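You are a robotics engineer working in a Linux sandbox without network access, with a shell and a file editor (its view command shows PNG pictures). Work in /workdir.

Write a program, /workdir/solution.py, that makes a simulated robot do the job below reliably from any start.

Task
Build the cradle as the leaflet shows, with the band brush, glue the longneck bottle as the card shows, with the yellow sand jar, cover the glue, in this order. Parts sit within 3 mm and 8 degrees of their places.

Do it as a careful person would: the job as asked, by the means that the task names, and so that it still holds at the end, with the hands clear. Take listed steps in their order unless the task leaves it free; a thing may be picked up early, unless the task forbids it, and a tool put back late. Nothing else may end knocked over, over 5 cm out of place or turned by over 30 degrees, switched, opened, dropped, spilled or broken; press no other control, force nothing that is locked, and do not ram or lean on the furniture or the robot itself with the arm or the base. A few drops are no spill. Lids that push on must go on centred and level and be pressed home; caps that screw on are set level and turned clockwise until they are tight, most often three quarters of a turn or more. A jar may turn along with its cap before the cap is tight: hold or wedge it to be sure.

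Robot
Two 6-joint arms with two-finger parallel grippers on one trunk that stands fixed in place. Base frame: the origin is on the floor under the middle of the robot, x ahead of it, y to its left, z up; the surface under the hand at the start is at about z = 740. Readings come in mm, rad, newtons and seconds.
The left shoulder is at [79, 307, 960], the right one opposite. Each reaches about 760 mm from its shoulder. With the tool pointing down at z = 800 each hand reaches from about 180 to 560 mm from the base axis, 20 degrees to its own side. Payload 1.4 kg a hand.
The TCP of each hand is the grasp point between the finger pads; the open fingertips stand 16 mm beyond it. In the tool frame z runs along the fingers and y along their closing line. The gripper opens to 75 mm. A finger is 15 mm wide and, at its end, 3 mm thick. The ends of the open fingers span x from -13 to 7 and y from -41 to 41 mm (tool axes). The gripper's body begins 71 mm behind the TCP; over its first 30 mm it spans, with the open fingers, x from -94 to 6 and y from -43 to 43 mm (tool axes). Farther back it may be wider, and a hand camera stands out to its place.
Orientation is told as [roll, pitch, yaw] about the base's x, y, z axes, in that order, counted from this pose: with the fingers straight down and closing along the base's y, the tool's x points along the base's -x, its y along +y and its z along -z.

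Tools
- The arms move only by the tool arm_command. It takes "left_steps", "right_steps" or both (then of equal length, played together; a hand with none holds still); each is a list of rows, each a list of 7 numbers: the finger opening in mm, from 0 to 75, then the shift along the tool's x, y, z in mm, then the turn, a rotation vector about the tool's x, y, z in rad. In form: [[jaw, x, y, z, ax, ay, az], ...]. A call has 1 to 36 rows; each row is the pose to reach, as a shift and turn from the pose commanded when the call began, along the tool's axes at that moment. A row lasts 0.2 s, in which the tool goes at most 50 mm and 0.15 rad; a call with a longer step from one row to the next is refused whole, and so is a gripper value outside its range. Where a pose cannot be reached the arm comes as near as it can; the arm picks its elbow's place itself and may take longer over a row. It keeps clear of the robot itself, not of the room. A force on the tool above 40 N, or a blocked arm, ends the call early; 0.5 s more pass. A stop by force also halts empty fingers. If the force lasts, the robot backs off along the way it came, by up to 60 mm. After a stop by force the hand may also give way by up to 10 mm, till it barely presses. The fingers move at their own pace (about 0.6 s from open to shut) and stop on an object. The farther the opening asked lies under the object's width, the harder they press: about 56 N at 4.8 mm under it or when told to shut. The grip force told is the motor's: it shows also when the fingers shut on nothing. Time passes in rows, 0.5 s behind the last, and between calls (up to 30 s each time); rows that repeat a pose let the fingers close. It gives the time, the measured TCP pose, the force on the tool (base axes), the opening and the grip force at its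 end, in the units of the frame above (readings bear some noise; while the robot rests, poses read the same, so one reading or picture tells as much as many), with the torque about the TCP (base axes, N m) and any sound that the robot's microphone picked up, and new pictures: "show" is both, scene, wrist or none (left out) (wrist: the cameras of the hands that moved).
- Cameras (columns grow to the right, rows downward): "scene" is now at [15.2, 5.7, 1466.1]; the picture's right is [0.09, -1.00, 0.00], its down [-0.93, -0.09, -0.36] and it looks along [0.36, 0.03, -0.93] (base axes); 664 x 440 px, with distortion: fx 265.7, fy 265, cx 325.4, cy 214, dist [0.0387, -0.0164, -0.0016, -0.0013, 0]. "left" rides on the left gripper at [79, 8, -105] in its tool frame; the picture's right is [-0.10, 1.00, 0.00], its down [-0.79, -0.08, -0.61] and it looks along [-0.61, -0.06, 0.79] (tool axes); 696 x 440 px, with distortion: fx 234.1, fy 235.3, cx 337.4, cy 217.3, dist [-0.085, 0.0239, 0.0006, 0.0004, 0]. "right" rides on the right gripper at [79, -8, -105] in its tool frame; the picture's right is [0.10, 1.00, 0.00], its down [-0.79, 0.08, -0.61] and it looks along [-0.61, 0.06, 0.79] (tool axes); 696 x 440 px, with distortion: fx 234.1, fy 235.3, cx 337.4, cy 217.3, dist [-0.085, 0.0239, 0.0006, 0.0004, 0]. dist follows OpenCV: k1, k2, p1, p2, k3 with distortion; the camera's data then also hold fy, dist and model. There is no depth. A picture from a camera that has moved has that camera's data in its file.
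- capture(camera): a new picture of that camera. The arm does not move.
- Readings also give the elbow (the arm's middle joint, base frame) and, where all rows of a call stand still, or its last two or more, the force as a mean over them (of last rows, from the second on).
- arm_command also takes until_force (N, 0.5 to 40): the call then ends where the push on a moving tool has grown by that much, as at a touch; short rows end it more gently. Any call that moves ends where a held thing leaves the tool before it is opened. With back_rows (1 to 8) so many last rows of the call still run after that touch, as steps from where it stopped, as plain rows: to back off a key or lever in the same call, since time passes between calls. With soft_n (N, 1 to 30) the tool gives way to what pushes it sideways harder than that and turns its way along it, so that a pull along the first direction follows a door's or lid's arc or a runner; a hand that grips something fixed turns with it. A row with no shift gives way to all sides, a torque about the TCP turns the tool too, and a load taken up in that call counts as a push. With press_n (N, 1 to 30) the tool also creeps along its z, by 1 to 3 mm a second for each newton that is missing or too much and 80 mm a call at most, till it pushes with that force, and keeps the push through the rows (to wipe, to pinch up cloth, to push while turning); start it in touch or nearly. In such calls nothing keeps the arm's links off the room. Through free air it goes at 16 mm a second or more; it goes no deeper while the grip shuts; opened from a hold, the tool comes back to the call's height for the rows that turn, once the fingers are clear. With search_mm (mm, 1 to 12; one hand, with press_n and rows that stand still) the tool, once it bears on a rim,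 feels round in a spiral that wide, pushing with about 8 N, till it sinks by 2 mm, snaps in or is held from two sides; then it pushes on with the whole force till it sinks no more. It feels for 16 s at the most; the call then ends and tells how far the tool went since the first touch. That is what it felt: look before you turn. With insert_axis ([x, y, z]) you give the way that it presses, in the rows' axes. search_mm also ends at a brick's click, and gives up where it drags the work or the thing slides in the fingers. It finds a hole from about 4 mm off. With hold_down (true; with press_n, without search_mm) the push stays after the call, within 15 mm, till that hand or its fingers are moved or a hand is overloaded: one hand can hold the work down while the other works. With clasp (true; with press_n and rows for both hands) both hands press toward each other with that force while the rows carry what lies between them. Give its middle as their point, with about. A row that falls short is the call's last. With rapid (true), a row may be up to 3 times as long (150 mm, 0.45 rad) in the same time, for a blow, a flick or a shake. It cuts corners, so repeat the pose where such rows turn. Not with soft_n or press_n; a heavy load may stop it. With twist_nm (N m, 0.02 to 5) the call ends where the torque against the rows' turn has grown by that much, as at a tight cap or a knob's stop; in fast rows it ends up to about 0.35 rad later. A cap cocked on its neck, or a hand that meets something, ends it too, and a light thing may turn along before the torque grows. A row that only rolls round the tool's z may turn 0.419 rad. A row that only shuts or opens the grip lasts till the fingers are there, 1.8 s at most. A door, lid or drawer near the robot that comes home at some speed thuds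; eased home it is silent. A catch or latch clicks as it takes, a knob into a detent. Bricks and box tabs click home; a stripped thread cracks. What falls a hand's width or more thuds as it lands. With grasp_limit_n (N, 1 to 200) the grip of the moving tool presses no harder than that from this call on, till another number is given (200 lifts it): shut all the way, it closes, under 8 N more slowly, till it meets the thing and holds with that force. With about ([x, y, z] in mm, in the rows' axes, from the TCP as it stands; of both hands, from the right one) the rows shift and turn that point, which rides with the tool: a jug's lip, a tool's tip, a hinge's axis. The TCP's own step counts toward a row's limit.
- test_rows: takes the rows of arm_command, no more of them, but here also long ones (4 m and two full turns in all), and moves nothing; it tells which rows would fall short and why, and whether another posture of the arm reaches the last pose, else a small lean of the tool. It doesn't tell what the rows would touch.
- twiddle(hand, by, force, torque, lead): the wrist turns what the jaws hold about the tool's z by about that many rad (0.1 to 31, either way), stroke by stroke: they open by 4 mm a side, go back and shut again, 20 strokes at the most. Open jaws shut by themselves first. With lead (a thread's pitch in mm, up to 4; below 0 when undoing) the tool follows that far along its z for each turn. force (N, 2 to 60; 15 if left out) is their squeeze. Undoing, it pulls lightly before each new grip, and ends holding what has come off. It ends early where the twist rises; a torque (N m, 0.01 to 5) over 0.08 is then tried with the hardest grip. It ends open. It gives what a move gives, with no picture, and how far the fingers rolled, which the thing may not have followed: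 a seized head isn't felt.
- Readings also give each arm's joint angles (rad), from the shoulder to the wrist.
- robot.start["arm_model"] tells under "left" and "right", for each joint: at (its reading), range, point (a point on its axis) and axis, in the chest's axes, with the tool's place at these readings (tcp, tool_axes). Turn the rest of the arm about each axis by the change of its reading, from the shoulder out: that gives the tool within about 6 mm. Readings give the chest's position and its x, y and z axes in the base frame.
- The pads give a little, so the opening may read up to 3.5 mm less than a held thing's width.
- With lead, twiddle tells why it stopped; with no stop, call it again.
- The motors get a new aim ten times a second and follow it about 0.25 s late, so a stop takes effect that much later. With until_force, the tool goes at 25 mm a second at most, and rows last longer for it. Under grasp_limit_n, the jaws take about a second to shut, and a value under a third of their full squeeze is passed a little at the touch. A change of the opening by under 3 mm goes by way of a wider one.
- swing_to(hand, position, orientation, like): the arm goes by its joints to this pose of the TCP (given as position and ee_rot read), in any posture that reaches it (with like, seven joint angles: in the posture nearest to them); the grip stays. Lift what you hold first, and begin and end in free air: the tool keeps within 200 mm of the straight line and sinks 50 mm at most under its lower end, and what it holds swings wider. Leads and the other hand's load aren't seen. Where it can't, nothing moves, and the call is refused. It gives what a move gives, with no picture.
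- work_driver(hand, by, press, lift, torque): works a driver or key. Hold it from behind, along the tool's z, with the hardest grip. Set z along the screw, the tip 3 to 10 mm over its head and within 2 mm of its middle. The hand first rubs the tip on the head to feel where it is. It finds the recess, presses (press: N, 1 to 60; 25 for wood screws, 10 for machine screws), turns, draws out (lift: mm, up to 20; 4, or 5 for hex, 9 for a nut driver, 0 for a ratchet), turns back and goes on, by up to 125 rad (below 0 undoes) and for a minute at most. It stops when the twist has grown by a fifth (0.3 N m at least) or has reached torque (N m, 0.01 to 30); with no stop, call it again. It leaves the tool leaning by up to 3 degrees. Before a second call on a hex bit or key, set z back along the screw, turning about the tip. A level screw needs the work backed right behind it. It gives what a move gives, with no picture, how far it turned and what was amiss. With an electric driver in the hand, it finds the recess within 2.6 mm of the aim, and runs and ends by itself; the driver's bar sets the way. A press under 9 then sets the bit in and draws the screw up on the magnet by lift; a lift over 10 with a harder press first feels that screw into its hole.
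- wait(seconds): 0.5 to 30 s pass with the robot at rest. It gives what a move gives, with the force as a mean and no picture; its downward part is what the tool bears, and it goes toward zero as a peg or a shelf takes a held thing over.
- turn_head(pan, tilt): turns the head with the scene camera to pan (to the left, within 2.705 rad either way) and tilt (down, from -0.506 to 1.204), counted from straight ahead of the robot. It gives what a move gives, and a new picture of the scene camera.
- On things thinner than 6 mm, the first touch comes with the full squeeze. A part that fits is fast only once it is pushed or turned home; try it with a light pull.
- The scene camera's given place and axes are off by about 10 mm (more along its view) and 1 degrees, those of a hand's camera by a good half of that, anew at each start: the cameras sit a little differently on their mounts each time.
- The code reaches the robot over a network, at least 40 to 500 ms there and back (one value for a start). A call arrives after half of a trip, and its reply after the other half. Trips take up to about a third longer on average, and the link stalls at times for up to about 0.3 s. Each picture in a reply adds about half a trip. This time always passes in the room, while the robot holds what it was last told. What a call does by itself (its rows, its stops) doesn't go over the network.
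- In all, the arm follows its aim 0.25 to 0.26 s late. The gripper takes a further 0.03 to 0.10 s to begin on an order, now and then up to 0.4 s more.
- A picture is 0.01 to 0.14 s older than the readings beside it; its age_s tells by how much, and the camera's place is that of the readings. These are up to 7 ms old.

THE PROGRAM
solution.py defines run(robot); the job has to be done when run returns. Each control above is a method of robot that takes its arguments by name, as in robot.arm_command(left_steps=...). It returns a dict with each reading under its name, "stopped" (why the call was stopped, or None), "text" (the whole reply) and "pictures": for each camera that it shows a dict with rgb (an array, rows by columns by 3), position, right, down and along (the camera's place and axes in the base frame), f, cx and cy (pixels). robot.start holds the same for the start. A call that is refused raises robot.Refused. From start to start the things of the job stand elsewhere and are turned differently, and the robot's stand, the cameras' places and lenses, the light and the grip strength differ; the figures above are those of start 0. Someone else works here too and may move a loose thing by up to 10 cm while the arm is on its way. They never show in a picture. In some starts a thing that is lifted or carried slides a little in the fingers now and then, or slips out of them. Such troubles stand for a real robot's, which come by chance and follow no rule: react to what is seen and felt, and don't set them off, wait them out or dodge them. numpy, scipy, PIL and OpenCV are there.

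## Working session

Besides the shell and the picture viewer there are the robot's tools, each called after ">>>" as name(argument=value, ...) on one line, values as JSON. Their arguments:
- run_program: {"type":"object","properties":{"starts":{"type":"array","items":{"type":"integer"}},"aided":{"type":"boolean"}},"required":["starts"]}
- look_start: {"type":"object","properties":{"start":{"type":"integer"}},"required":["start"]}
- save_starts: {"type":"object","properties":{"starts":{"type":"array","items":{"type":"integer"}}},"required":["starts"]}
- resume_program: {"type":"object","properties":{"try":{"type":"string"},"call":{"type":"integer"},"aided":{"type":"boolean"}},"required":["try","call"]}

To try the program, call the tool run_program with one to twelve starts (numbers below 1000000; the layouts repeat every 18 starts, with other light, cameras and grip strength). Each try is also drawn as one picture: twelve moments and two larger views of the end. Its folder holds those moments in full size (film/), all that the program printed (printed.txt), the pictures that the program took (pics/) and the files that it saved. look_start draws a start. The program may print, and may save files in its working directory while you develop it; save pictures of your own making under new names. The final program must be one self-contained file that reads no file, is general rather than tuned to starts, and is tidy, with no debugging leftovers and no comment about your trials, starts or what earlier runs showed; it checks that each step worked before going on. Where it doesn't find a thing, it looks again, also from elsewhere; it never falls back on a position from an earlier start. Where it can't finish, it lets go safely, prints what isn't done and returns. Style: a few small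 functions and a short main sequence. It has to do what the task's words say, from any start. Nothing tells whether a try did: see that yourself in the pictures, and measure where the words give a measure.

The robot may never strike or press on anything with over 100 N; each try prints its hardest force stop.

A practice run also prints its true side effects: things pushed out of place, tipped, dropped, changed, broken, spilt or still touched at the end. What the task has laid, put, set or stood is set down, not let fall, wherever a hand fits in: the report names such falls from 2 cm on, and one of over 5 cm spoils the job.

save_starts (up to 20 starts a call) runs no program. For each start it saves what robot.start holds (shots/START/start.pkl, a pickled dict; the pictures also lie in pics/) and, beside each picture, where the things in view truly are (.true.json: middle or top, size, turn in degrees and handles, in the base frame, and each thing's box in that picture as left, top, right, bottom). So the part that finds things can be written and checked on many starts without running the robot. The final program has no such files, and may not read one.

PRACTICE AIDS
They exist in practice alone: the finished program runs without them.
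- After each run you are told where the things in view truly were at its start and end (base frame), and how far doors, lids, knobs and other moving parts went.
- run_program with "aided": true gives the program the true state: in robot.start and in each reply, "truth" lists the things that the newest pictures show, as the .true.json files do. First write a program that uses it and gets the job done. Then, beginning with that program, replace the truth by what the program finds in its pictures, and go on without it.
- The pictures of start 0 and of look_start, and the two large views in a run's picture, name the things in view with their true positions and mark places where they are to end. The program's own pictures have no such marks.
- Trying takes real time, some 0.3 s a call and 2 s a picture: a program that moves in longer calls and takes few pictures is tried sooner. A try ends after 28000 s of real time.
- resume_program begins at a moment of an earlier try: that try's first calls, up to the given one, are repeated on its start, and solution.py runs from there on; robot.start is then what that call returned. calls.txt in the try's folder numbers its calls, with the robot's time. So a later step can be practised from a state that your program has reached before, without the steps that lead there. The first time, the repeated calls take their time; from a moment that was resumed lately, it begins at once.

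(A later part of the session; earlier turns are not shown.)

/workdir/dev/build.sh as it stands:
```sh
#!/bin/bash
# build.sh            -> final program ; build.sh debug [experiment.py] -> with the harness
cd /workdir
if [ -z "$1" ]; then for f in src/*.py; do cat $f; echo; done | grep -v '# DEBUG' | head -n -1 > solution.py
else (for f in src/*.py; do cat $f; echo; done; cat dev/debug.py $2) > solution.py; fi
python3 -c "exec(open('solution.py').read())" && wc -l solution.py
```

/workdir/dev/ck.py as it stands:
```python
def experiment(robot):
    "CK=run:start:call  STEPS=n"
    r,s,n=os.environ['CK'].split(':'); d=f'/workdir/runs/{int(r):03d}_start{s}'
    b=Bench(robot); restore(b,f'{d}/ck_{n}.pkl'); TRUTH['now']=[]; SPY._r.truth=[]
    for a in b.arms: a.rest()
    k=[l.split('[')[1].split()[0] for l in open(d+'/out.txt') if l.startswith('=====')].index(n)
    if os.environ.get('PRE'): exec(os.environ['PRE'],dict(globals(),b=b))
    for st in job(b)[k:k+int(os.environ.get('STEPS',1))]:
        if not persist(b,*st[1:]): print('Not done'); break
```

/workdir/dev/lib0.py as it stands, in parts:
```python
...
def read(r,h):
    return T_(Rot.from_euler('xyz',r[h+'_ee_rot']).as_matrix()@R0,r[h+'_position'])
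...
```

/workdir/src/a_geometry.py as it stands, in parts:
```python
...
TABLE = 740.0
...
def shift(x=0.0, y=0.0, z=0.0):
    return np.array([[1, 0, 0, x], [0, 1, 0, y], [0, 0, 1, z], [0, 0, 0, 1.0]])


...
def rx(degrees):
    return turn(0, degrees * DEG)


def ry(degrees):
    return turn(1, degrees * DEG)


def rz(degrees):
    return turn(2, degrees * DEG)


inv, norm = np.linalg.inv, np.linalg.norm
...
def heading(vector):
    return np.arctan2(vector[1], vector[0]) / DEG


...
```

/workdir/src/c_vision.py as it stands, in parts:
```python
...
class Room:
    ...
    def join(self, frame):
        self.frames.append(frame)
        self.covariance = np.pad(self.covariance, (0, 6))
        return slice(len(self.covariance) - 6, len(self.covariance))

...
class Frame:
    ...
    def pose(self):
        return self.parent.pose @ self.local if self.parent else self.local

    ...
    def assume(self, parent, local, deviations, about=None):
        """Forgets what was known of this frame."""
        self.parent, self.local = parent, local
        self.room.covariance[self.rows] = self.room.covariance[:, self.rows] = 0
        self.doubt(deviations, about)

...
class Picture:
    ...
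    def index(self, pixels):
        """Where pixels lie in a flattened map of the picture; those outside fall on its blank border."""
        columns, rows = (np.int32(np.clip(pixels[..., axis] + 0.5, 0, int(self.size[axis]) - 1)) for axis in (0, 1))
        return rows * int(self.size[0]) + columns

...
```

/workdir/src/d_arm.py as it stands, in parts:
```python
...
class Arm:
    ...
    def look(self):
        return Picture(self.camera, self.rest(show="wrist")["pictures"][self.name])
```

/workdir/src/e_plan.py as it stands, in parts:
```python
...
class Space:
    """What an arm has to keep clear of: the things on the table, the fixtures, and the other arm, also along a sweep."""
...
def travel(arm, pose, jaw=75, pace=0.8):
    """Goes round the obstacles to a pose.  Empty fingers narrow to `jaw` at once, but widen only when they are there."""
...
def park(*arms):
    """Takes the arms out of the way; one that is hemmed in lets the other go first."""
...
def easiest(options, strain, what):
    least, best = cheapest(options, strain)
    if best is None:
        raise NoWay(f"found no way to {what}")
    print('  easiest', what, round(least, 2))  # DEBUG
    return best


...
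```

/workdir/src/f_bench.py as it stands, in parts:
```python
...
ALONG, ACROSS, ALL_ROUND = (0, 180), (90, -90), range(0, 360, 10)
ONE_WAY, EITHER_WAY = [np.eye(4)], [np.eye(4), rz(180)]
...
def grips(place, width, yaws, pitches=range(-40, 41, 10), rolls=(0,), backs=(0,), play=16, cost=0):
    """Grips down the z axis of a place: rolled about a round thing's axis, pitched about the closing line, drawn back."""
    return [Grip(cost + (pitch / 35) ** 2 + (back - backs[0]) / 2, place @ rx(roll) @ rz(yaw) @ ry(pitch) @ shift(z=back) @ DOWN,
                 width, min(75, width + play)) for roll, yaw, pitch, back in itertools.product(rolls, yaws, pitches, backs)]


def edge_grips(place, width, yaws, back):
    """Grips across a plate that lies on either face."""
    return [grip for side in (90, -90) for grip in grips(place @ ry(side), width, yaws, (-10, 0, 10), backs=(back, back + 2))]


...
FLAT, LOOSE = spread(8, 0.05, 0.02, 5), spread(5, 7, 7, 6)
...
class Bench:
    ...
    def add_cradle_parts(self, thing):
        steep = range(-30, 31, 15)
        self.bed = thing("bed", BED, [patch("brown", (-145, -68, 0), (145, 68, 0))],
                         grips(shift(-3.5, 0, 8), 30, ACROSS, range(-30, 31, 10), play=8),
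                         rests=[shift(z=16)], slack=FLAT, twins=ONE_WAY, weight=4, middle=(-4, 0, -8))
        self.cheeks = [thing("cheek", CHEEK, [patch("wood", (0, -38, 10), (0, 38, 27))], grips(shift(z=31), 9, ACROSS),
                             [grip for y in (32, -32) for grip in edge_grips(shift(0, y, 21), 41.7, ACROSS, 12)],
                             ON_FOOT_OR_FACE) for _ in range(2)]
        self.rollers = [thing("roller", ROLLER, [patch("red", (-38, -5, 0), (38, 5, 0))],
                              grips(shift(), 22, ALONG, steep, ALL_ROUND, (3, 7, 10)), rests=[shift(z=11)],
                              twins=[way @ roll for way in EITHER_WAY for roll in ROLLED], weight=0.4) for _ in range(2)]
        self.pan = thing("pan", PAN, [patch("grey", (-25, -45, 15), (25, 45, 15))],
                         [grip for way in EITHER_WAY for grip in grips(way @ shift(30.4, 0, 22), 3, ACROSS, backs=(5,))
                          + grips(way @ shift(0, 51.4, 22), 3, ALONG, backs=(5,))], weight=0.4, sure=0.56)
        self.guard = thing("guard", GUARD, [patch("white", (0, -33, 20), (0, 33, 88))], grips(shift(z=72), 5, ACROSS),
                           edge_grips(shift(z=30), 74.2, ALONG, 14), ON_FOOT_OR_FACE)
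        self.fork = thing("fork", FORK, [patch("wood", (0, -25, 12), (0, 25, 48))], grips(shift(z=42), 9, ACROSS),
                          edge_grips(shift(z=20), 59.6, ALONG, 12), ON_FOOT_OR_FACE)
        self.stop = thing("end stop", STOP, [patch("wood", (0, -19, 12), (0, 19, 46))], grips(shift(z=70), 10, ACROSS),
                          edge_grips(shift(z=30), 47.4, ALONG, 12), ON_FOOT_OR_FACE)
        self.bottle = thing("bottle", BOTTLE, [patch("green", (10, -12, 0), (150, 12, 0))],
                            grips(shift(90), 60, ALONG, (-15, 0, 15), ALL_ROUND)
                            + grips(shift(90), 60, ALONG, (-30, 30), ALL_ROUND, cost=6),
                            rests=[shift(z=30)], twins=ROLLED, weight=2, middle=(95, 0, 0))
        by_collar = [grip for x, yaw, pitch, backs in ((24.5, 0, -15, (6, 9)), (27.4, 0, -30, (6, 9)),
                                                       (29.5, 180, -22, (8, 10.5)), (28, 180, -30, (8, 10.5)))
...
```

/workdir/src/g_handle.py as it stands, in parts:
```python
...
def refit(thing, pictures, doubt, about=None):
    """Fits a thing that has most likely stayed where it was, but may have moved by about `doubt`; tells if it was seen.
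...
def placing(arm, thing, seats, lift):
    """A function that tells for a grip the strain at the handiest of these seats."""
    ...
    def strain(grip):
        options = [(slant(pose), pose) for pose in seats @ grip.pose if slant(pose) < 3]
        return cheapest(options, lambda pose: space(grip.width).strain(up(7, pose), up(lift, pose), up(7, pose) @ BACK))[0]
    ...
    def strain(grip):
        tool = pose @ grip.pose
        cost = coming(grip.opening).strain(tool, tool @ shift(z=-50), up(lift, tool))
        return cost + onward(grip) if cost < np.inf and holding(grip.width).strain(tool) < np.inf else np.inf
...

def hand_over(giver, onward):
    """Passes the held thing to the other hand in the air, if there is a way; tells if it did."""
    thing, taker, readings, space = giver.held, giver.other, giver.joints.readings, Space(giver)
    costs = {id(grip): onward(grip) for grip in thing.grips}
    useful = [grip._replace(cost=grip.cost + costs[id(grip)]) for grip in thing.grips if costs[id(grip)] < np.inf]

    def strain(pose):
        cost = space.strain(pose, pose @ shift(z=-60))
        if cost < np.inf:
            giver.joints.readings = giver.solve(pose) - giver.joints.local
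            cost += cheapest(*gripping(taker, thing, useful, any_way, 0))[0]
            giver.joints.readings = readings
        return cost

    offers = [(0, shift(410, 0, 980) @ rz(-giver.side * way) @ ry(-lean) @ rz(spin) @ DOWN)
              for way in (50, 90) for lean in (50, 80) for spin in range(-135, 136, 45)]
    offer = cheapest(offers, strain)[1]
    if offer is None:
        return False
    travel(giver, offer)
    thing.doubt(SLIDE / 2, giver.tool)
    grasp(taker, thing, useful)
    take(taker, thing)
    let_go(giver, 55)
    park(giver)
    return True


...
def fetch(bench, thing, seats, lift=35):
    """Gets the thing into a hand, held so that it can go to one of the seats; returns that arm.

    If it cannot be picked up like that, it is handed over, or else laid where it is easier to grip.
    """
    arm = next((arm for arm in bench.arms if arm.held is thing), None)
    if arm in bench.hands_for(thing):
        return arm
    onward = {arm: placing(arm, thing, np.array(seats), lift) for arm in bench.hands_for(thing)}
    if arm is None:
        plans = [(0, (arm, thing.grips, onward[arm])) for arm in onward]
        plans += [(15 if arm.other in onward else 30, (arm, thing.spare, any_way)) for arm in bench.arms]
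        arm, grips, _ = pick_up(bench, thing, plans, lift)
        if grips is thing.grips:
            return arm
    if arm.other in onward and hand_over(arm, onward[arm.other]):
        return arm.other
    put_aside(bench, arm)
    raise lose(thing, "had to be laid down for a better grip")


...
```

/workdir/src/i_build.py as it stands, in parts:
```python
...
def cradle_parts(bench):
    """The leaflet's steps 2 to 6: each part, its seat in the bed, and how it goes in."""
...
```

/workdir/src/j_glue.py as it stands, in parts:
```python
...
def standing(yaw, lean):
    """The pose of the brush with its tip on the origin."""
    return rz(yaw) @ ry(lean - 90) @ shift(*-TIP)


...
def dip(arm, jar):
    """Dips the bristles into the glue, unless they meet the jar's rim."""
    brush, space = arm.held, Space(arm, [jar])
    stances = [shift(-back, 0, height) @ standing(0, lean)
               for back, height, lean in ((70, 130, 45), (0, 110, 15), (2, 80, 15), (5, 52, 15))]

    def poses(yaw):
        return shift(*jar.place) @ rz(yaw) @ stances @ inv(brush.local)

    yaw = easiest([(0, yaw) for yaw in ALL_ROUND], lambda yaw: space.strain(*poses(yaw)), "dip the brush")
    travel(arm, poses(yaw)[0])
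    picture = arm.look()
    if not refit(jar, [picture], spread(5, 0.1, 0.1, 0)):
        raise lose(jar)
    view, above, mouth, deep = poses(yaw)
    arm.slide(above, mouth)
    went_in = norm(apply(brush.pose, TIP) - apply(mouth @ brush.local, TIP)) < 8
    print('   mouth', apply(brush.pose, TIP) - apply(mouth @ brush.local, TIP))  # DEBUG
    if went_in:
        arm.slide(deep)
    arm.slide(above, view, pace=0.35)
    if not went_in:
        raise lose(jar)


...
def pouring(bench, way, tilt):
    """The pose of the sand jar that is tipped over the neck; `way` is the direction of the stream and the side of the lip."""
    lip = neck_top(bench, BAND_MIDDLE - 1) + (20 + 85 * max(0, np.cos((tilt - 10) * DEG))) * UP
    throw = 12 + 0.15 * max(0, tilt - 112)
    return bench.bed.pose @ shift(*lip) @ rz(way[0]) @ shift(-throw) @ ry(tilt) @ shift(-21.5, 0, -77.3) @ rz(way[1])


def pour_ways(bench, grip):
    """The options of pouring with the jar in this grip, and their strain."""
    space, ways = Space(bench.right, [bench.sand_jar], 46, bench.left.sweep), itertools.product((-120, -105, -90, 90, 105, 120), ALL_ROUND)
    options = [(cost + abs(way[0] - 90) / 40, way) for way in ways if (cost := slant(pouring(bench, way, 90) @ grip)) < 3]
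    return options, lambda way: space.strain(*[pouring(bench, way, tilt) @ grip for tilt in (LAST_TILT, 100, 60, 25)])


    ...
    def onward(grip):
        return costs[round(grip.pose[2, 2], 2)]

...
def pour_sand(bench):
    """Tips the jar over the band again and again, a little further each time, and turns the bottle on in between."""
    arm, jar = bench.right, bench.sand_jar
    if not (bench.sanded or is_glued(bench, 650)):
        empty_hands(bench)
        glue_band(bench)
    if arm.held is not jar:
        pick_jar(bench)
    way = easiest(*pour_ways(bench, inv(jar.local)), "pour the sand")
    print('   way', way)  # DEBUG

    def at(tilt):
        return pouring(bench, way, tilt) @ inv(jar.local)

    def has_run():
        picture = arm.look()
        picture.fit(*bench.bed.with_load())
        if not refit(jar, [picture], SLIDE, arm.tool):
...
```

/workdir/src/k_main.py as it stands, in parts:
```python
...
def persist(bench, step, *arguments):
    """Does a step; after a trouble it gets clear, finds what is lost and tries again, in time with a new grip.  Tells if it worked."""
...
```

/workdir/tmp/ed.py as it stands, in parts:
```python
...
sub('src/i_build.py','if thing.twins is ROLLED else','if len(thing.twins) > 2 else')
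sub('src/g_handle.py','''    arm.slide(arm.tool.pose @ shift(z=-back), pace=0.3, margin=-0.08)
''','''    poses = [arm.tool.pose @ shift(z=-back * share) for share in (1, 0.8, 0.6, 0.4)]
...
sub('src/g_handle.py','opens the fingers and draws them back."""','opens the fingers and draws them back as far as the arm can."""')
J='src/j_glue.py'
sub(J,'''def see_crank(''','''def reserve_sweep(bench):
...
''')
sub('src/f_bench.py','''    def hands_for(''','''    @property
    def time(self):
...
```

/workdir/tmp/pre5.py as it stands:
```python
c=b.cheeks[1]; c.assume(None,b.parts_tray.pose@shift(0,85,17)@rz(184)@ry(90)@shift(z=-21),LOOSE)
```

```bash
cd /workdir; export OMP_NUM_THREADS=1 OPENBLAS_NUM_THREADS=1; python3 - <<'E'
def sub(p,a,b):
    s=open(p).read(); assert s.count(a)==1,a; open(p,'w').write(s.replace(a,b))
sub('src/j_glue.py','''    way = easiest(*pour_ways(bench, inv(jar.local)), "pour the sand")
''','''    way, spin = easiest(*pour_ways(bench, inv(jar.local)), "pour the sand"), heading(jar.local[2])
''')
sub('src/j_glue.py',"return pouring(bench, way, tilt) @ inv(jar.local)","return pouring(bench, way, tilt) @ rz(spin - heading(jar.local[2])) @ inv(jar.local)")
E
dev/build.sh debug dev/ck.py; sed -i 's/shift(0,85,17)/shift(12,85,17)/' tmp/pre5.py; N=$(grep "=====" runs/034_start198/out.txt | sed -n 4p | sed 's/.*\[\([0-9]*\) .*/\1/'); (CK=34:198:$N STEPS=5 PRE="exec(open('/workdir/tmp/pre5.py').read(),{**globals(),'b':b})" timeout 45 python3 dev/fake.py 0 2>&1 | grep -E "Trouble|grip [lr]|aside |=====|END|Error|Not" | cut -c1-110 > tmp/o1.txt) &
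cat > tmp/pre4.py <<'E'
arm,jar,brush=b.right,b.glue_jar,b.brush
for place,sand in (((223,-299),(276,-169)),((210,-257),(270,-93)),((215,-304),(269,-172))):
 jar.local=shift(*place,TABLE); b.sand_jar.local=shift(*sand,TABLE)
 for back in (3,5.5):
  o=[]
  for x,p,r in ((-6,25,0),(4,25,0),(10,25,0),(-6,15,0),(-6,35,0),(-6,25,20),(-6,25,-20)):
    brush.parent,brush.local,arm.held,arm.opening=arm.tool,inv(grips(shift(x),7.6,[0],[p],[r],[back])[0].pose),brush,7
    space=Space(arm,[jar]); c=[]
    for leans in ((45,15,15,15),(35,6,6,6),(45,22,22,22)):
      st=[shift(-k,0,h)@standing(0,l) for (k,h),l in zip(((70,130),(0,110),(2,80),(5,52)),leans)]
      c.append(sum(space.strain(*(shift(*jar.place)@rz(y)@st@inv(brush.local)))<np.inf for y in ALL_ROUND))
    o.append('/'.join(map(str,c)))
  print('R',place,back,o)
E
CK=34:214:508 STEPS=0 PRE="exec(open('/workdir/tmp/pre4.py').read(),{**globals(),'b':b})" timeout 45 python3 dev/fake.py 0 2>&1 | grep -E "^R|Error" | cut -c1-170; CK=34:198:419 STEPS=4 SKIP=short timeout 40 python3 dev/fake.py 0 2>&1 | grep -E "Trouble|grip [lr]|dip|pour|=====|END|Error|Not" | cut -c1-110; wait; cat tmp/o1.txt
```

```text
2370 solution.py
R (223, -299) 3 ['3/0/5', '3/0/5', '3/0/7', '0/0/3', '5/0/15', '2/0/4', '1/0/4']
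R (223, -299) 5.5 ['3/0/5', '3/0/5', '3/0/7', '0/0/3', '5/0/15', '2/0/4', '1/0/4']
R (210, -257) 3 ['2/0/3', '2/0/4', '2/0/6', '1/0/2', '3/2/13', '2/0/5', '0/0/1']
R (210, -257) 5.5 ['2/0/3', '2/0/4', '2/0/6', '1/0/2', '3/2/13', '2/0/5', '0/0/1']
R (215, -304) 3 ['0/0/4', '1/0/5', '1/0/6', '0/0/0', '5/0/14', '1/0/3', '1/0/3']
R (215, -304) 5.5 ['0/0/3', '0/0/5', '0/0/6', '0/0/0', '5/0/14', '1/0/3', '0/0/3']
===== free_jar  [2 t=2] cpu 1 wall 0.0
===== glue_band  [2 t=2] cpu 1 wall 0.0
   grip right brush 7.6 [-3.68  0.    4.98] [-0.42  0.   -0.91] [-0.91  0.    0.42]
  easiest dip the brush 6.76
===== pour_sand  [57 t=116] cpu 5 wall 0.1
   grip right sand jar 45.6 [ 0.  0. 57.] [ 0.13  0.75 -0.64] [0.11 0.63 0.77]
  easiest pour the sand 4.16
===== settle_bottle  [101 t=216] cpu 8 wall 0.1
END calls 109 t 224.5999999999997 cpu 8 wall 0
===== set_part cheek [2 t=2] cpu 1 wall 0.0
   grip left cheek 41.7 [-11.82 -29.92  21.  ] [ 0.98 -0.17 -0.  ] [ 0.17  0.98 -0.  ]
Trouble: no clear way for the left arm
Trouble: found no way to bring the cheek
  easiest put the cheek aside 40.73
   aside cheek [417.69 372.45 796.24] [500. 300. 744.] 0.0 4.661984793
   grip left cheek 41.7 [-14. -32.  21.] [ 1.  0. -0.] [ 0. -1. -0.]
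  easiest put the cheek aside 37.61
   aside cheek [500.85 299.85 783.68] [500. 300. 744.] 0.0 7.556263541
Trouble: the cheek had to be laid down for a better grip
   grip left cheek 41.7 [-14. -32.  21.] [ 1.  0. -0.] [ 0. -1. -0.]
  easiest put the cheek aside 37.6
   aside cheek [501.36 299.87 784.59] [500. 300. 744.] 0.0 10.610112774
Trouble: the cheek had to be laid down for a better grip
   grip left cheek 41.7 [-14. -32.  21.] [ 1.  0. -0.] [ 0. -1. -0.]
  easiest put the cheek aside 37.59
   aside cheek [501.48 299.87 784.81] [500. 300. 744.] 0.0 13.560665507
Trouble: the cheek had to be laid down for a better grip
Not done: aborted
END calls 108 t 191.19999999999993 cpu 14 wall 0
```

```bash
cd /workdir; export OMP_NUM_THREADS=1 OPENBLAS_NUM_THREADS=1; python3 - <<'E'
s=open('src/j_glue.py').read(); i,j=s.index('    stances = [shift(-back'),s.index('    picture = arm.look()\n    if not refit(jar')
s=s[:i]+'''
    def poses(way):
        yaw, lean = way
        stances = [shift(-70, 0, 130) @ standing(0, 45)]
        stances += [shift(-back, 0, height) @ standing(0, lean) for back, height in ((0, 110), (2, 80), (lean / 3, 52))]
        return shift(*jar.place) @ rz(yaw) @ stances @ inv(brush.local)

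    ways = [(lean - 15, (yaw, lean)) for yaw in ALL_ROUND for lean in (15, 21, 27)]
    way = easiest(ways, lambda way: space.strain(*poses(way)), "dip the brush")
    travel(arm, poses(way)[0])
'''+s[j:]
assert s.count('poses(yaw)')==1
open('src/j_glue.py','w').write(s.replace('poses(yaw)','poses(way)'))
E
dev/build.sh debug dev/ck.py; N=$(grep "=====" runs/034_start198/out.txt | sed -n 4p | sed 's/.*\[\([0-9]*\) .*/\1/')
cat > tmp/pre4.py <<'E'
G=persist.__globals__; park(*b.arms)
def stop(*a,**k): raise KeyError
G['travel']=stop
for t,seat,*_ in [cradle_parts(b)[int(i)] for i in os.environ['I']]:
    o=[]; keep=t.parent,t.local
    on=placing(b.right,t,np.array(b.bed.pose@seat@t.twins),38)
    for g in t.spare:
        if g.cost: continue
        t.parent,t.local,b.left.held,b.left.opening=b.left.tool,inv(g.pose),t,g.width
        try: r=hand_over(b.left,on)
        except KeyError: r=True
        o.append((np.round(g.pose[:2,3]).tolist(),np.round(g.pose[1:3,0]).tolist(),r))
    t.parent,t.local=keep; b.left.held=None
    print('R',t.name,str(o).replace('.0',''))
E
for i in 15 67; do I=$i CK=34:198:$N STEPS=0 PRE="exec(open('/workdir/tmp/pre4.py').read(),{**globals(),'b':b})" timeout 30 python3 dev/fake.py 0 2>&1 | grep -E "^R|Error" | cut -c1-300 & done; wait
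```

```text
2372 solution.py
R fork [([12, 0], [0, 1], False), ([12, 0], [-0, -1], False), ([-12, 0], [0, -1], False), ([-12, 0], [-0, 1], False)]
R guard [([14, 0], [0, 1], True), ([14, 0], [-0, -1], True), ([-14, 0], [0, -1], True), ([-14, 0], [-0, 1], True)]
R cheek [([12, 32], [-1, 0], True), ([12, 32], [1, 0], False), ([-12, 32], [-1, -0], True), ([-12, 32], [1, -0], False), ([12, -32], [-1, 0], False), ([12, -32], [1, 0], True), ([-12, -32], [-1, -0], False), ([-12, -32], [1, -0], True)]
R end stop [([12, 0], [0, 1], True), ([12, 0], [-0, -1], True), ([-12, 0], [0, -1], True), ([-12, 0], [-0, 1], True)]
```

```bash
cd /workdir; export OMP_NUM_THREADS=1 OPENBLAS_NUM_THREADS=1
cat > tmp/pre4.py <<'E'
G=persist.__globals__; park(*b.arms)
def stop(*a,**k): raise KeyError
G['travel']=stop
o=[]
for t,seat,*_ in cradle_parts(b):
    on=placing(b.right,t,np.array(b.bed.pose@seat@t.twins),38) if t.spare else None
    if on: o.append((t.name,sum(on(g)<np.inf for g in t.grips)))
    t.parent,t.local=b.bed,seat
t=b.fork
for g in t.spare:
    if g.cost: continue
    t.parent,t.local,b.left.held,b.left.opening=b.left.tool,inv(g.pose),t,g.width
    try: r=hand_over(b.left,any_way)
    except KeyError: r=True
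    o.append(r)
print('R',b.bed.place,str(o).replace('np.int64',''))
E
for s in 198 209 207 215; do N=$(grep "=====" runs/034_start$s/out.txt | grep cheek | sed -n 2p | sed 's/.*\[\([0-9]*\) .*/\1/'); CK=34:$s:$N STEPS=0 PRE="exec(open('/workdir/tmp/pre4.py').read(),{**globals(),'b':b})" timeout 30 python3 dev/fake.py 0 2>&1 | grep -E "^R|Error" | cut -c1-300 & done; wait
```

```text
R [420.54  73.49 756.  ] [('cheek', (18)), ('cheek', (18)), ('end stop', (18)), ('fork', 0), ('guard', (6)), True, False, False, True]
R [441.02  30.28 756.  ] [('cheek', (18)), ('cheek', (18)), ('end stop', (18)), ('fork', 0), ('guard', (6)), True, False, False, True]
R [311.96  98.84 756.  ] [('cheek', (16)), ('cheek', (18)), ('end stop', (18)), ('fork', 0), ('guard', (6)), True, False, False, True]
R [361.77  48.2  756.  ] [('cheek', (16)), ('cheek', (18)), ('end stop', (16)), ('fork', 0), ('guard', (8)), True, False, False, True]
```

```bash
cd /workdir; export OMP_NUM_THREADS=1 OPENBLAS_NUM_THREADS=1; python3 - <<'E'
def sub(p,a,b):
    s=open(p).read(); assert s.count(a)==1,a; open(p,'w').write(s.replace(a,b))
f,g='src/f_bench.py','src/g_handle.py'
sub(f,"def edge_grips(place, width, yaws, back):","def edge_grips(place, width, yaws, back, cost=0):")
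sub(f,"    return [grip for side in (90, -90) for grip in grips(place @ ry(side), width, yaws, (-10, 0, 10), backs=(back, back + 2))]",
"    return [grip for face in EITHER_WAY\n            for grip in grips(face @ place @ ry(90), width, yaws, (-10, 0, 10), backs=(back, back + 2), cost=cost)]")
sub(f,"[grip for y in (32, -32) for grip in edge_grips(shift(0, y, 21), 41.7, ACROSS, 12)],",
"[grip for y in (32, -32) for yaw in ACROSS\n                              for grip in edge_grips(shift(0, y, 21), 41.7, [yaw], 12, 20 * (y * yaw < 0))],")
sub(f,"edge_grips(shift(z=20), 59.6, ALONG, 12), ON_FOOT","edge_grips(shift(z=26), 59.6, ALONG, 12) + grips(shift(z=4) @ rx(180), 9, ACROSS), ON_FOOT")
sub(g,"def hand_over(giver, onward):","def hand_over(giver, grips, onward):")
sub(g,'''"""Passes the held thing to the other hand in the air, if''','''"""Passes the held thing in the air into one of these grips of the other hand, if''')
sub(g,"onward(grip) for grip in thing.grips}","onward(grip) for grip in grips}")
sub(g,"costs[id(grip)]) for grip in thing.grips if","costs[id(grip)]) for grip in grips if")
sub(g,"it is handed over, or else laid","it is handed over, if need be there and back, or else laid")
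sub(g,'''    if arm.other in onward and hand_over(arm, onward[arm.other]):
        return arm.other
''','''    if arm.other in onward and hand_over(arm, thing.grips, onward[arm.other]):
        return arm.other
    if len(onward) == 2 and hand_over(arm, thing.spare, any_way):
        if hand_over(arm.other, thing.grips, onward[arm]):
            return arm
        arm = arm.other
''')
E
dev/build.sh debug dev/ck.py; N=$(grep "=====" runs/034_start198/out.txt | sed -n 4p | sed 's/.*\[\([0-9]*\) .*/\1/'); M=$(grep "=====" runs/034_start198/out.txt | grep fork | sed 's/.*\[\([0-9]*\) .*/\1/')
cat > tmp/pre5.py <<'E'
c=b.cheeks[1]; c.assume(None,b.parts_tray.pose@shift(-8,85,17)@rz(184)@ry(90)@shift(z=-21),LOOSE)
print('R',{(round(g.pose[1,3]),round(g.pose[1,0]),round(g.cost)//10) for g in c.spare})
b.stop.local=b.stop.local@shift(-3); c.spare=[g for g in c.spare if g.pose[1,3]>0 and g.cost<10]
E
cat > tmp/pre4.py <<'E'
c=b.fork; c.assume(None,b.parts_tray.pose@shift(60,30,11)@rz(30)@ry(90)@shift(z=-34),LOOSE)
E
(CK=34:198:$N STEPS=1 PRE="exec(open('/workdir/tmp/pre5.py').read(),{**globals(),'b':b})" timeout 30 python3 dev/fake.py 0 2>&1 | grep -E "^R|Trouble|grip [lr]|aside |=====|END|Error|Not" | cut -c1-110 > tmp/o1.txt) &
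CK=34:198:$M STEPS=1 PRE="exec(open('/workdir/tmp/pre4.py').read(),{**globals(),'b':b})" timeout 30 python3 dev/fake.py 0 2>&1 | grep -E "Trouble|grip [lr]|aside |=====|END|Error|Not" | cut -c1-110;  CK=34:214:508 STEPS=1 SKIP=short PRE="b.brush.assume(b.bottle_tray,BRUSH_REST,b.brush.slack); b.brush.lost=False" timeout 30 python3 dev/fake.py 0 2>&1 | grep -E "Trouble|grip [lr]|dip|END|Error|Not" | cut -c1-110; wait; cat tmp/o1.txt
```

```text
2378 solution.py
===== set_part fork [2 t=2] cpu 1 wall 0.0
   grip left fork 59.6 [-14.   0.  26.] [ 1. -0.  0.] [ 0.  0. -1.]
   grip right fork 9 [0. 0. 4.] [0. 0. 1.] [-0.  1.  0.]
   grip left fork 9 [ 0.  0. 42.] [-0.    0.34 -0.94] [-0.    0.94  0.34]
END calls 57 t 115.40000000000003 cpu 4 wall 0
END calls 2 t 1.9 cpu 1 wall 0
R {(-34, -1, 2), (-32, 1, 0), (-30, -1, 2), (30, -1, 0), (30, 1, 2), (32, -1, 0), (34, 1, 2), (32, 1, 2), (-34
===== set_part cheek [2 t=2] cpu 1 wall 0.0
Trouble: the cheek lies where no hand can pick it up
Trouble: the cheek lies where no hand can pick it up
Trouble: the cheek lies where no hand can pick it up
Trouble: the cheek lies where no hand can pick it up
Trouble: the cheek lies where no hand can pick it up
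Not done: aborted
END calls 38 t 63.15000000000002 cpu 3 wall 0
```

```bash
cd /workdir; export OMP_NUM_THREADS=1 OPENBLAS_NUM_THREADS=1; N=$(grep "=====" runs/034_start198/out.txt | sed -n 4p | sed 's/.*\[\([0-9]*\) .*/\1/')
cat > tmp/pre5.py <<'E'
c=b.cheeks[1]; c.assume(None,b.parts_tray.pose@shift(-8,85,17)@rz(184)@ry(90)@shift(z=-21),LOOSE)
c.spare=[g for g in c.spare if g.pose[1,3]<0]; p=inv(b.parts_tray.pose)@c.pose@c.spare[0].pose; b.stop.local=shift(19,p[1,3],6)
E
(CK=34:198:$N STEPS=5 PRE="exec(open('/workdir/tmp/pre5.py').read(),{**globals(),'b':b})" timeout 30 python3 dev/fake.py 0 2>&1 | grep -E "^R|Trouble|grip [lr]|aside |=====|END|Error|Not" | cut -c1-110 > tmp/o1.txt) &
CK=34:214:508 STEPS=0 SKIP=short PRE="b.brush.assume(b.bottle_tray,BRUSH_REST,b.brush.slack); b.brush.lost=False; persist(b,glue_band); persist(b,pour_sand)" timeout 30 python3 dev/fake.py 0 2>&1 | grep -E "Trouble|grip [lr]|dip|END|Error|Not" | cut -c1-110; wait; cat tmp/o1.txt
```

```text
   grip right brush 7.6 [-3.68  0.    4.98] [-0.42  0.   -0.91] [-0.91  0.    0.42]
  easiest dip the brush 8.24
   grip right sand jar 45.6 [ 0.  0. 57.] [ 0.75  0.13 -0.64] [0.63 0.11 0.77]
END calls 99 t 212.2999999999998 cpu 8 wall 0
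===== set_part cheek [2 t=2] cpu 1 wall 0.0
   grip left end stop 10 [ 0.  0. 70.] [ 0.    0.17 -0.98] [-0.   -0.98 -0.17]
  easiest put the end stop aside 8.58
   aside end stop [446.73 384.89 797.31] [500. 210. 740.] 180.0 2.586313115
Trouble: the cheek lies where no hand can pick it up
   grip left cheek 41.7 [-11.82 -29.92  21.  ] [ 0.98 -0.17 -0.  ] [0.17 0.98 0.  ]
   grip right cheek 9 [ 0.  0. 31.] [ 0.    0.5  -0.87] [-0.   -0.87 -0.5 ]
===== set_part roller [73 t=137] cpu 6 wall 0.1
   grip left roller 22 [ 0.   -1.22  6.89] [-0.    0.17 -0.98] [ 1. -0. -0.]
===== set_part roller [100 t=196] cpu 13 wall 0.2
   grip left roller 22 [0. 0. 3.] [-0.  0. -1.] [ 1. -0. -0.]
===== set_part pan [126 t=257] cpu 20 wall 0.3
   grip left pan 3 [30.4  0.  27. ] [ 0.  0. -1.] [-0. -1. -0.]
===== set_part end stop [156 t=316] cpu 22 wall 0.4
   grip left end stop 10 [ 0.  0. 70.] [ 0. -0. -1.] [-0.  1. -0.]
END calls 186 t 378.09999999999934 cpu 25 wall 0
```

```bash
cd /workdir; dev/build.sh; awk 'length>140' solution.py | wc -l; grep -c "DEBUG\|truth" solution.py; cp solution.py tmp/final_037.py; rm -rf tmp/src_bak8; cp -r src tmp/src_bak8; for r in 026 027 028 029 030 031 032 033; do echo $r $(ls -d runs/${r}_* | wc -l) $(grep -h '^END' runs/${r}_*/out.txt | awk '{printf "%s/%d/%s ",$3,$5,$9}'); done
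```

```text
2230 solution.py
0
0
026 1 305/2245/
027 1 60/827/
028 1 349/1510/
029 9 16/32/ 15/28/ 15/28/ 17/28/ 16/28/ 15/30/ 16/29/ 15/27/ 16/31/
030 12 183/514/ 204/485/ 634/1176/ 211/484/ 196/430/ 137/379/ 873/1875/ 560/1545/ 429/937/ 238/515/ 242/527/ 228/524/
031 12 709/1510/74 203/484/12 599/1408/49 743/1646/64 777/1680/80 450/944/34 415/869/25 420/1028/29 172/374/8 720/1521/67 437/913/25 733/1712/77
032 12 748/1742/70 523/1225/43 799/1721/91 892/2106/100 98/259/7 683/1558/83 763/1708/72 671/1436/68 777/1583/87 718/1559/78 846/1786/95 766/1616/70
033 12 695/1729/81 781/1803/73 338/733/22 677/1447/54 836/1649/75 192/418/12 693/1511/63 749/1856/83 742/1837/81 695/1709/67 277/645/19 730/1552/61
```

>>> run_program(starts=[234,236,238,241,244,247,248])

```text
start 234: the program ran to its end; ended at 1738 s after 774 calls; force stops 0; side effects: none; picture: runs/037_start234/film.png
truly, at the start (base frame, mm): cradle bed middle [345.0, 105.0, 748.0], turned -90.0 degrees; roller cheek middle [419.0, 502.0, 767.0], turned -93.0 degrees; roller cheek middle [416.0, 447.0, 767.0], turned -93.0 degrees; rubber roller middle [237.0, 478.0, 762.0], turned -5.0 degrees; rubber roller middle [292.0, 476.0, 762.0], turned -5.0 degrees; end stop middle [413.0, 392.0, 789.0], turned -93.0 degrees; neck fork middle [410.0, 333.0, 780.0], turned -93.0 degrees; catch pan middle [298.0, 345.0, 757.0], turned 120.0 degrees; sand guard middle [340.0, 473.0, 794.0], turned -93.0 degrees; longneck bottle middle [420.0, -193.0, 779.0], turned 111.0 degrees; crank cork middle [363.0, -313.0, 759.0], turned -72.0 degrees; band brush middle [346.0, -154.0, 765.0], turned 91.0 degrees; yellow sand jar middle [211.0, 71.0, 779.0], turned -146.0 degrees; cradle parts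 tray middle [339.0, 411.0, 761.0], turned -93.0 degrees; bottle and brush tray middle [392.0, -196.0, 761.0], turned -89.0 degrees; glue jar middle [210.0, -257.0, 787.0], turned 96.0 degrees
truly, at the end (base frame, mm): cradle bed middle [313.0, 100.0, 748.0], turned 57.0 degrees; roller cheek middle [249.0, 1.0, 767.0], turned -123.0 degrees; roller cheek middle [299.0, 79.0, 767.0], turned -123.0 degrees; rubber roller middle [254.0, 54.0, 776.0], turned -33.0 degrees; rubber roller middle [295.0, 28.0, 776.0], turned -33.0 degrees; end stop middle [239.0, -15.0, 789.0], turned -123.0 degrees; neck fork middle [361.0, 175.0, 780.0], turned -123.0 degrees; catch pan middle [335.0, 135.0, 757.0], turned -123.0 degrees; sand guard middle [283.0, 169.0, 794.0], turned -123.0 degrees; longneck bottle middle [305.0, 88.0, 809.0], turned -33.0 degrees; crank cork middle [387.0, 198.0, 801.0], turned -33.0 degrees; band brush middle [345.0, -152.0, 765.0], turned 90.0 degrees; yellow sand jar middle [236.0, -58.0, 779.0], turned -178.0 degrees; cradle parts tray middle [339.0, 411.0, 761.0], turned -93.0 degrees; glue jar middle [210.0, -257.0, 787.0], turned 96.0 degrees; bottle and brush tray middle [391.0, -196.0, 761.0], turned -89.0 degrees
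Trouble: the right arm fell short

start 236: the program ran to its end; ended at 2085 s after 871 calls; force stops 0; side effects: none; picture: runs/037_start236/film.png
truly, at the start (base frame, mm): cradle bed middle [395.0, 55.0, 748.0], turned -90.0 degrees; roller cheek middle [468.0, 466.0, 767.0], turned -93.0 degrees; roller cheek middle [465.0, 411.0, 767.0], turned -93.0 degrees; rubber roller middle [287.0, 442.0, 762.0], turned -92.0 degrees; rubber roller middle [342.0, 439.0, 762.0], turned -92.0 degrees; end stop middle [463.0, 357.0, 789.0], turned -93.0 degrees; neck fork middle [460.0, 297.0, 780.0], turned -93.0 degrees; catch pan middle [575.0, 359.0, 751.0], turned 1.0 degrees; sand guard middle [390.0, 437.0, 794.0], turned -93.0 degrees; longneck bottle middle [493.0, -253.0, 779.0], turned 106.0 degrees; crank cork middle [342.0, -397.0, 751.0], turned 113.0 degrees; band brush middle [420.0, -212.0, 765.0], turned 90.0 degrees; yellow sand jar middle [255.0, 152.0, 779.0], turned 11.0 degrees; cradle parts tray middle [389.0, 375.0, 761.0], turned -93.0 degrees; glue jar middle [313.0, -310.0, 787.0], turned 95.0 degrees; bottle and brush tray middle [465.0, -255.0, 761.0], turned -90.0 degrees
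truly, at the end (base frame, mm): cradle bed middle [373.0, -3.0, 748.0], turned 50.0 degrees; roller cheek middle [296.0, -93.0, 767.0], turned -131.0 degrees; roller cheek middle [357.0, -22.0, 767.0], turned -131.0 degrees; rubber roller middle [308.0, -42.0, 776.0], turned -41.0 degrees; rubber roller middle [345.0, -73.0, 776.0], turned -41.0 degrees; end stop middle [284.0, -107.0, 789.0], turned -130.0 degrees; neck fork middle [431.0, 64.0, 780.0], turned -131.0 degrees; catch pan middle [400.0, 28.0, 757.0], turned 50.0 degrees; sand guard middle [353.0, 69.0, 794.0], turned 49.0 degrees; longneck bottle middle [364.0, -15.0, 809.0], turned -41.0 degrees; crank cork middle [461.0, 82.0, 803.0], turned -41.0 degrees; band brush middle [419.0, -208.0, 765.0], turned 90.0 degrees; yellow sand jar middle [321.0, -430.0, 779.0], turned -16.0 degrees; glue jar middle [313.0, -310.0, 787.0], turned 95.0 degrees; cradle parts tray middle [389.0, 375.0, 761.0], turned -93.0 degrees; bottle and brush tray middle [464.0, -255.0, 761.0], turned -90.0 degrees
Trouble: the guard leans in its slot
Trouble: the guard leans in its slot
Trouble: the crank had to be laid down for a better grip
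Trouble: the crank had to be laid down for a better grip

start 238: the program ran to its end; ended at 1846 s after 806 calls; force stops 0; side effects: none; picture: runs/037_start238/film.png
truly, at the start (base frame, mm): cradle bed middle [395.0, -45.0, 748.0], turned -90.0 degrees; roller cheek middle [451.0, 385.0, 767.0], turned -87.0 degrees; roller cheek middle [454.0, 330.0, 767.0], turned -87.0 degrees; rubber roller middle [273.0, 342.0, 762.0], turned -83.0 degrees; rubber roller middle [328.0, 345.0, 762.0], turned -83.0 degrees; end stop middle [457.0, 275.0, 789.0], turned -87.0 degrees; neck fork middle [460.0, 215.0, 780.0], turned -87.0 degrees; catch pan middle [255.0, -1.0, 751.0], turned 170.0 degrees; sand guard middle [376.0, 347.0, 794.0], turned -87.0 degrees; longneck bottle middle [493.0, -353.0, 779.0], turned 112.0 degrees; crank cork middle [373.0, -478.0, 751.0], turned -25.0 degrees; band brush middle [420.0, -312.0, 765.0], turned 90.0 degrees; yellow sand jar middle [275.0, -272.0, 779.0], turned -168.0 degrees; glue jar middle [290.0, -436.0, 787.0], turned 78.0 degrees; bottle and brush tray middle [465.0, -355.0, 761.0], turned -90.0 degrees; cradle parts tray middle [381.0, 286.0, 761.0], turned -87.0 degrees
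truly, at the end (base frame, mm): cradle bed middle [373.0, -51.0, 748.0], turned 59.0 degrees; roller cheek middle [312.0, -152.0, 767.0], turned -121.0 degrees; roller cheek middle [361.0, -72.0, 767.0], turned -121.0 degrees; rubber roller middle [315.0, -100.0, 776.0], turned 149.0 degrees; rubber roller middle [357.0, -124.0, 776.0], turned -31.0 degrees; end stop middle [302.0, -168.0, 789.0], turned -121.0 degrees; neck fork middle [419.0, 25.0, 780.0], turned -121.0 degrees; catch pan middle [395.0, -16.0, 757.0], turned 59.0 degrees; sand guard middle [341.0, 17.0, 794.0], turned 59.0 degrees; longneck bottle middle [366.0, -64.0, 809.0], turned -32.0 degrees; crank cork middle [441.0, 51.0, 820.0], turned -31.0 degrees; band brush middle [419.0, -308.0, 765.0], turned 89.0 degrees; yellow sand jar middle [278.0, -276.0, 779.0], turned -174.0 degrees; glue jar middle [290.0, -436.0, 787.0], turned 78.0 degrees; cradle parts tray middle [381.0, 285.0, 761.0], turned -87.0 degrees; bottle and brush tray middle [465.0, -355.0, 761.0], turned -90.0 degrees
Trouble: the guard leans in its slot
Trouble: the guard leans in its slot

start 241: the program ran to its end; ended at 1789 s after 862 calls; force stops 0; side effects: none; picture: runs/037_start241/film.png
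truly, at the start (base frame, mm): cradle bed middle [495.0, 5.0, 748.0], turned -90.0 degrees; roller cheek middle [569.0, 427.0, 767.0], turned -87.0 degrees; roller cheek middle [572.0, 372.0, 767.0], turned -87.0 degrees; rubber roller middle [391.0, 386.0, 762.0], turned -64.0 degrees; rubber roller middle [446.0, 388.0, 762.0], turned -64.0 degrees; end stop middle [574.0, 317.0, 789.0], turned -87.0 degrees; neck fork middle [577.0, 257.0, 780.0], turned -87.0 degrees; catch pan middle [459.0, 266.0, 757.0], turned -102.0 degrees; sand guard middle [494.0, 390.0, 794.0], turned -87.0 degrees; longneck bottle middle [580.0, -327.0, 779.0], turned 106.0 degrees; crank cork middle [618.0, -130.0, 751.0], turned 62.0 degrees; band brush middle [507.0, -287.0, 765.0], turned 90.0 degrees; yellow sand jar middle [360.0, -198.0, 779.0], turned -64.0 degrees; glue jar middle [389.0, -383.0, 787.0], turned 62.0 degrees; bottle and brush tray middle [552.0, -329.0, 761.0], turned -90.0 degrees; cradle parts tray middle [499.0, 328.0, 761.0], turned -87.0 degrees
truly, at the end (base frame, mm): cradle bed middle [443.0, 1.0, 748.0], turned 63.0 degrees; roller cheek middle [390.0, -105.0, 767.0], turned -116.0 degrees; roller cheek middle [432.0, -21.0, 767.0], turned -116.0 degrees; rubber roller middle [389.0, -52.0, 776.0], turned 154.0 degrees; end stop middle [382.0, -121.0, 789.0], turned -117.0 degrees; neck fork middle [482.0, 81.0, 780.0], turned -116.0 degrees; catch pan middle [462.0, 38.0, 757.0], turned -117.0 degrees; sand guard middle [406.0, 67.0, 794.0], turned 63.0 degrees; longneck bottle middle [436.0, -12.0, 809.0], turned -26.0 degrees; crank cork middle [503.0, 108.0, 818.0], turned -26.0 degrees; band brush middle [506.0, -284.0, 765.0], turned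 90.0 degrees; yellow sand jar middle [364.0, -197.0, 779.0], turned -63.0 degrees; glue jar middle [389.0, -383.0, 787.0], turned 62.0 degrees; cradle parts tray middle [498.0, 328.0, 761.0], turned -87.0 degrees; bottle and brush tray middle [552.0, -329.0, 761.0], turned -90.0 degrees
Trouble: the cheek did not go home
Trouble: the guard leans in its slot
Trouble: the guard did not go home
Trouble: the crank had to be laid down for a better grip

start 244: the program ran to its end; ended at 1944 s after 890 calls; force stops 0; side effects: none; picture: runs/037_start244/film.png
truly, at the start (base frame, mm): cradle bed middle [480.0, 117.0, 748.0], turned -176.0 degrees; roller cheek middle [541.0, 472.0, 767.0], turned -90.0 degrees; roller cheek middle [541.0, 417.0, 767.0], turned -90.0 degrees; rubber roller middle [361.0, 439.0, 762.0], turned -71.0 degrees; rubber roller middle [416.0, 439.0, 762.0], turned -71.0 degrees; end stop middle [541.0, 362.0, 789.0], turned -90.0 degrees; neck fork middle [541.0, 302.0, 780.0], turned -90.0 degrees; catch pan middle [434.0, 313.0, 757.0], turned 11.0 degrees; sand guard middle [464.0, 439.0, 794.0], turned -90.0 degrees; longneck bottle middle [586.0, -255.0, 779.0], turned 109.0 degrees; crank cork middle [481.0, -364.0, 766.0], turned 97.0 degrees; band brush middle [513.0, -213.0, 765.0], turned 89.0 degrees; yellow sand jar middle [347.0, -18.0, 779.0], turned 16.0 degrees; cradle parts tray middle [466.0, 377.0, 761.0], turned -90.0 degrees; glue jar middle [411.0, -293.0, 787.0], turned 82.0 degrees; bottle and brush tray middle [558.0, -256.0, 761.0], turned -91.0 degrees
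truly, at the end (base frame, mm): cradle bed middle [432.0, 62.0, 748.0], turned 62.0 degrees; roller cheek middle [376.0, -42.0, 767.0], turned -118.0 degrees; roller cheek middle [421.0, 41.0, 767.0], turned -118.0 degrees; rubber roller middle [377.0, 11.0, 776.0], turned -29.0 degrees; rubber roller middle [420.0, -12.0, 776.0], turned 152.0 degrees; end stop middle [367.0, -58.0, 789.0], turned -118.0 degrees; neck fork middle [475.0, 140.0, 780.0], turned -119.0 degrees; catch pan middle [452.0, 100.0, 757.0], turned 62.0 degrees; sand guard middle [398.0, 128.0, 794.0], turned -118.0 degrees; longneck bottle middle [425.0, 48.0, 809.0], turned -28.0 degrees; crank cork middle [480.0, 175.0, 806.0], turned 152.0 degrees; band brush middle [518.0, -212.0, 765.0], turned 90.0 degrees; yellow sand jar middle [390.0, -180.0, 779.0], turned 167.0 degrees; glue jar middle [411.0, -293.0, 787.0], turned 82.0 degrees; cradle parts tray middle [466.0, 377.0, 761.0], turned -90.0 degrees
Trouble: the bed has not come to its site
Trouble: the crank stops the fingers
Trouble: the crank stops the fingers
Trouble: the crank stops the fingers

start 247: the program ran to its end; ended at 2059 s after 984 calls; force stops 0; side effects: none; picture: runs/037_start247/film.png
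truly, at the start (base frame, mm): cradle bed middle [494.0, -45.0, 748.0], turned -15.0 degrees; roller cheek middle [560.0, 387.0, 767.0], turned -89.0 degrees; roller cheek middle [562.0, 332.0, 767.0], turned -89.0 degrees; rubber roller middle [381.0, 350.0, 762.0], turned -50.0 degrees; rubber roller middle [436.0, 351.0, 762.0], turned -50.0 degrees; end stop middle [563.0, 277.0, 789.0], turned -89.0 degrees; neck fork middle [564.0, 217.0, 780.0], turned -89.0 degrees; catch pan middle [417.0, 221.0, 757.0], turned -89.0 degrees; sand guard middle [484.0, 352.0, 794.0], turned -89.0 degrees; longneck bottle middle [602.0, -308.0, 779.0], turned 104.0 degrees; crank cork middle [493.0, -481.0, 751.0], turned -114.0 degrees; band brush middle [530.0, -266.0, 765.0], turned 88.0 degrees; yellow sand jar middle [349.0, -212.0, 779.0], turned 61.0 degrees; glue jar middle [409.0, -314.0, 787.0], turned 62.0 degrees; cradle parts tray middle [488.0, 290.0, 761.0], turned -89.0 degrees; bottle and brush tray middle [574.0, -309.0, 761.0], turned -92.0 degrees
truly, at the end (base frame, mm): cradle bed middle [438.0, -37.0, 748.0], turned 61.0 degrees; roller cheek middle [381.0, -140.0, 767.0], turned -119.0 degrees; roller cheek middle [426.0, -58.0, 767.0], turned -119.0 degrees; rubber roller middle [381.0, -88.0, 776.0], turned -29.0 degrees; rubber roller middle [425.0, -111.0, 776.0], turned -29.0 degrees; end stop middle [371.0, -156.0, 789.0], turned -119.0 degrees; neck fork middle [481.0, 41.0, 780.0], turned -119.0 degrees; catch pan middle [458.0, 0.0, 757.0], turned 61.0 degrees; sand guard middle [404.0, 30.0, 794.0], turned -119.0 degrees; longneck bottle middle [431.0, -49.0, 809.0], turned -29.0 degrees; crank cork middle [507.0, 66.0, 806.0], turned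 -29.0 degrees; band brush middle [530.0, -260.0, 765.0], turned 88.0 degrees; yellow sand jar middle [424.0, -412.0, 779.0], turned 28.0 degrees; glue jar middle [409.0, -314.0, 787.0], turned 62.0 degrees; cradle parts tray middle [488.0, 290.0, 761.0], turned -89.0 degrees; bottle and brush tray middle [573.0, -309.0, 761.0], turned -92.0 degrees
Trouble: the fork did not go home
Trouble: the fork did not go home
Trouble: the bottle does not sit in its place

start 248: the program ran to its end; ended at 1764 s after 790 calls; force stops 0; side effects: none; picture: runs/037_start248/film.png
truly, at the start (base frame, mm): cradle bed middle [486.0, -5.0, 748.0], turned -22.0 degrees; roller cheek middle [563.0, 380.0, 767.0], turned -85.0 degrees; roller cheek middle [568.0, 325.0, 767.0], turned -85.0 degrees; rubber roller middle [387.0, 332.0, 762.0], turned -46.0 degrees; rubber roller middle [441.0, 337.0, 762.0], turned -46.0 degrees; end stop middle [572.0, 270.0, 789.0], turned -85.0 degrees; neck fork middle [577.0, 211.0, 780.0], turned -85.0 degrees; catch pan middle [430.0, 206.0, 757.0], turned -85.0 degrees; sand guard middle [489.0, 341.0, 794.0], turned -85.0 degrees; longneck bottle middle [590.0, -288.0, 779.0], turned 105.0 degrees; crank cork middle [430.0, -460.0, 751.0], turned 96.0 degrees; band brush middle [518.0, -246.0, 765.0], turned 89.0 degrees; yellow sand jar middle [390.0, -270.0, 779.0], turned 152.0 degrees; glue jar middle [411.0, -370.0, 787.0], turned 87.0 degrees; cradle parts tray middle [496.0, 279.0, 761.0], turned -85.0 degrees; bottle and brush tray middle [562.0, -289.0, 761.0], turned -91.0 degrees
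truly, at the end (base frame, mm): cradle bed middle [439.0, -36.0, 748.0], turned 61.0 degrees; roller cheek middle [382.0, -139.0, 767.0], turned -119.0 degrees; roller cheek middle [427.0, -57.0, 767.0], turned -119.0 degrees; rubber roller middle [384.0, -85.0, 776.0], turned 151.0 degrees; rubber roller middle [426.0, -109.0, 776.0], turned -29.0 degrees; end stop middle [373.0, -155.0, 789.0], turned -119.0 degrees; neck fork middle [482.0, 42.0, 780.0], turned -119.0 degrees; catch pan middle [460.0, 0.0, 757.0], turned 61.0 degrees; sand guard middle [405.0, 31.0, 794.0], turned 61.0 degrees; longneck bottle middle [432.0, -49.0, 809.0], turned 151.0 degrees; crank cork middle [504.0, 68.0, 798.0], turned -29.0 degrees; band brush middle [518.0, -242.0, 765.0], turned 90.0 degrees; yellow sand jar middle [396.0, -269.0, 779.0], turned 152.0 degrees; glue jar middle [408.0, -368.0, 787.0], turned 87.0 degrees; cradle parts tray middle [496.0, 280.0, 761.0], turned -85.0 degrees; bottle and brush tray middle [562.0, -289.0, 761.0], turned -91.0 degrees
```

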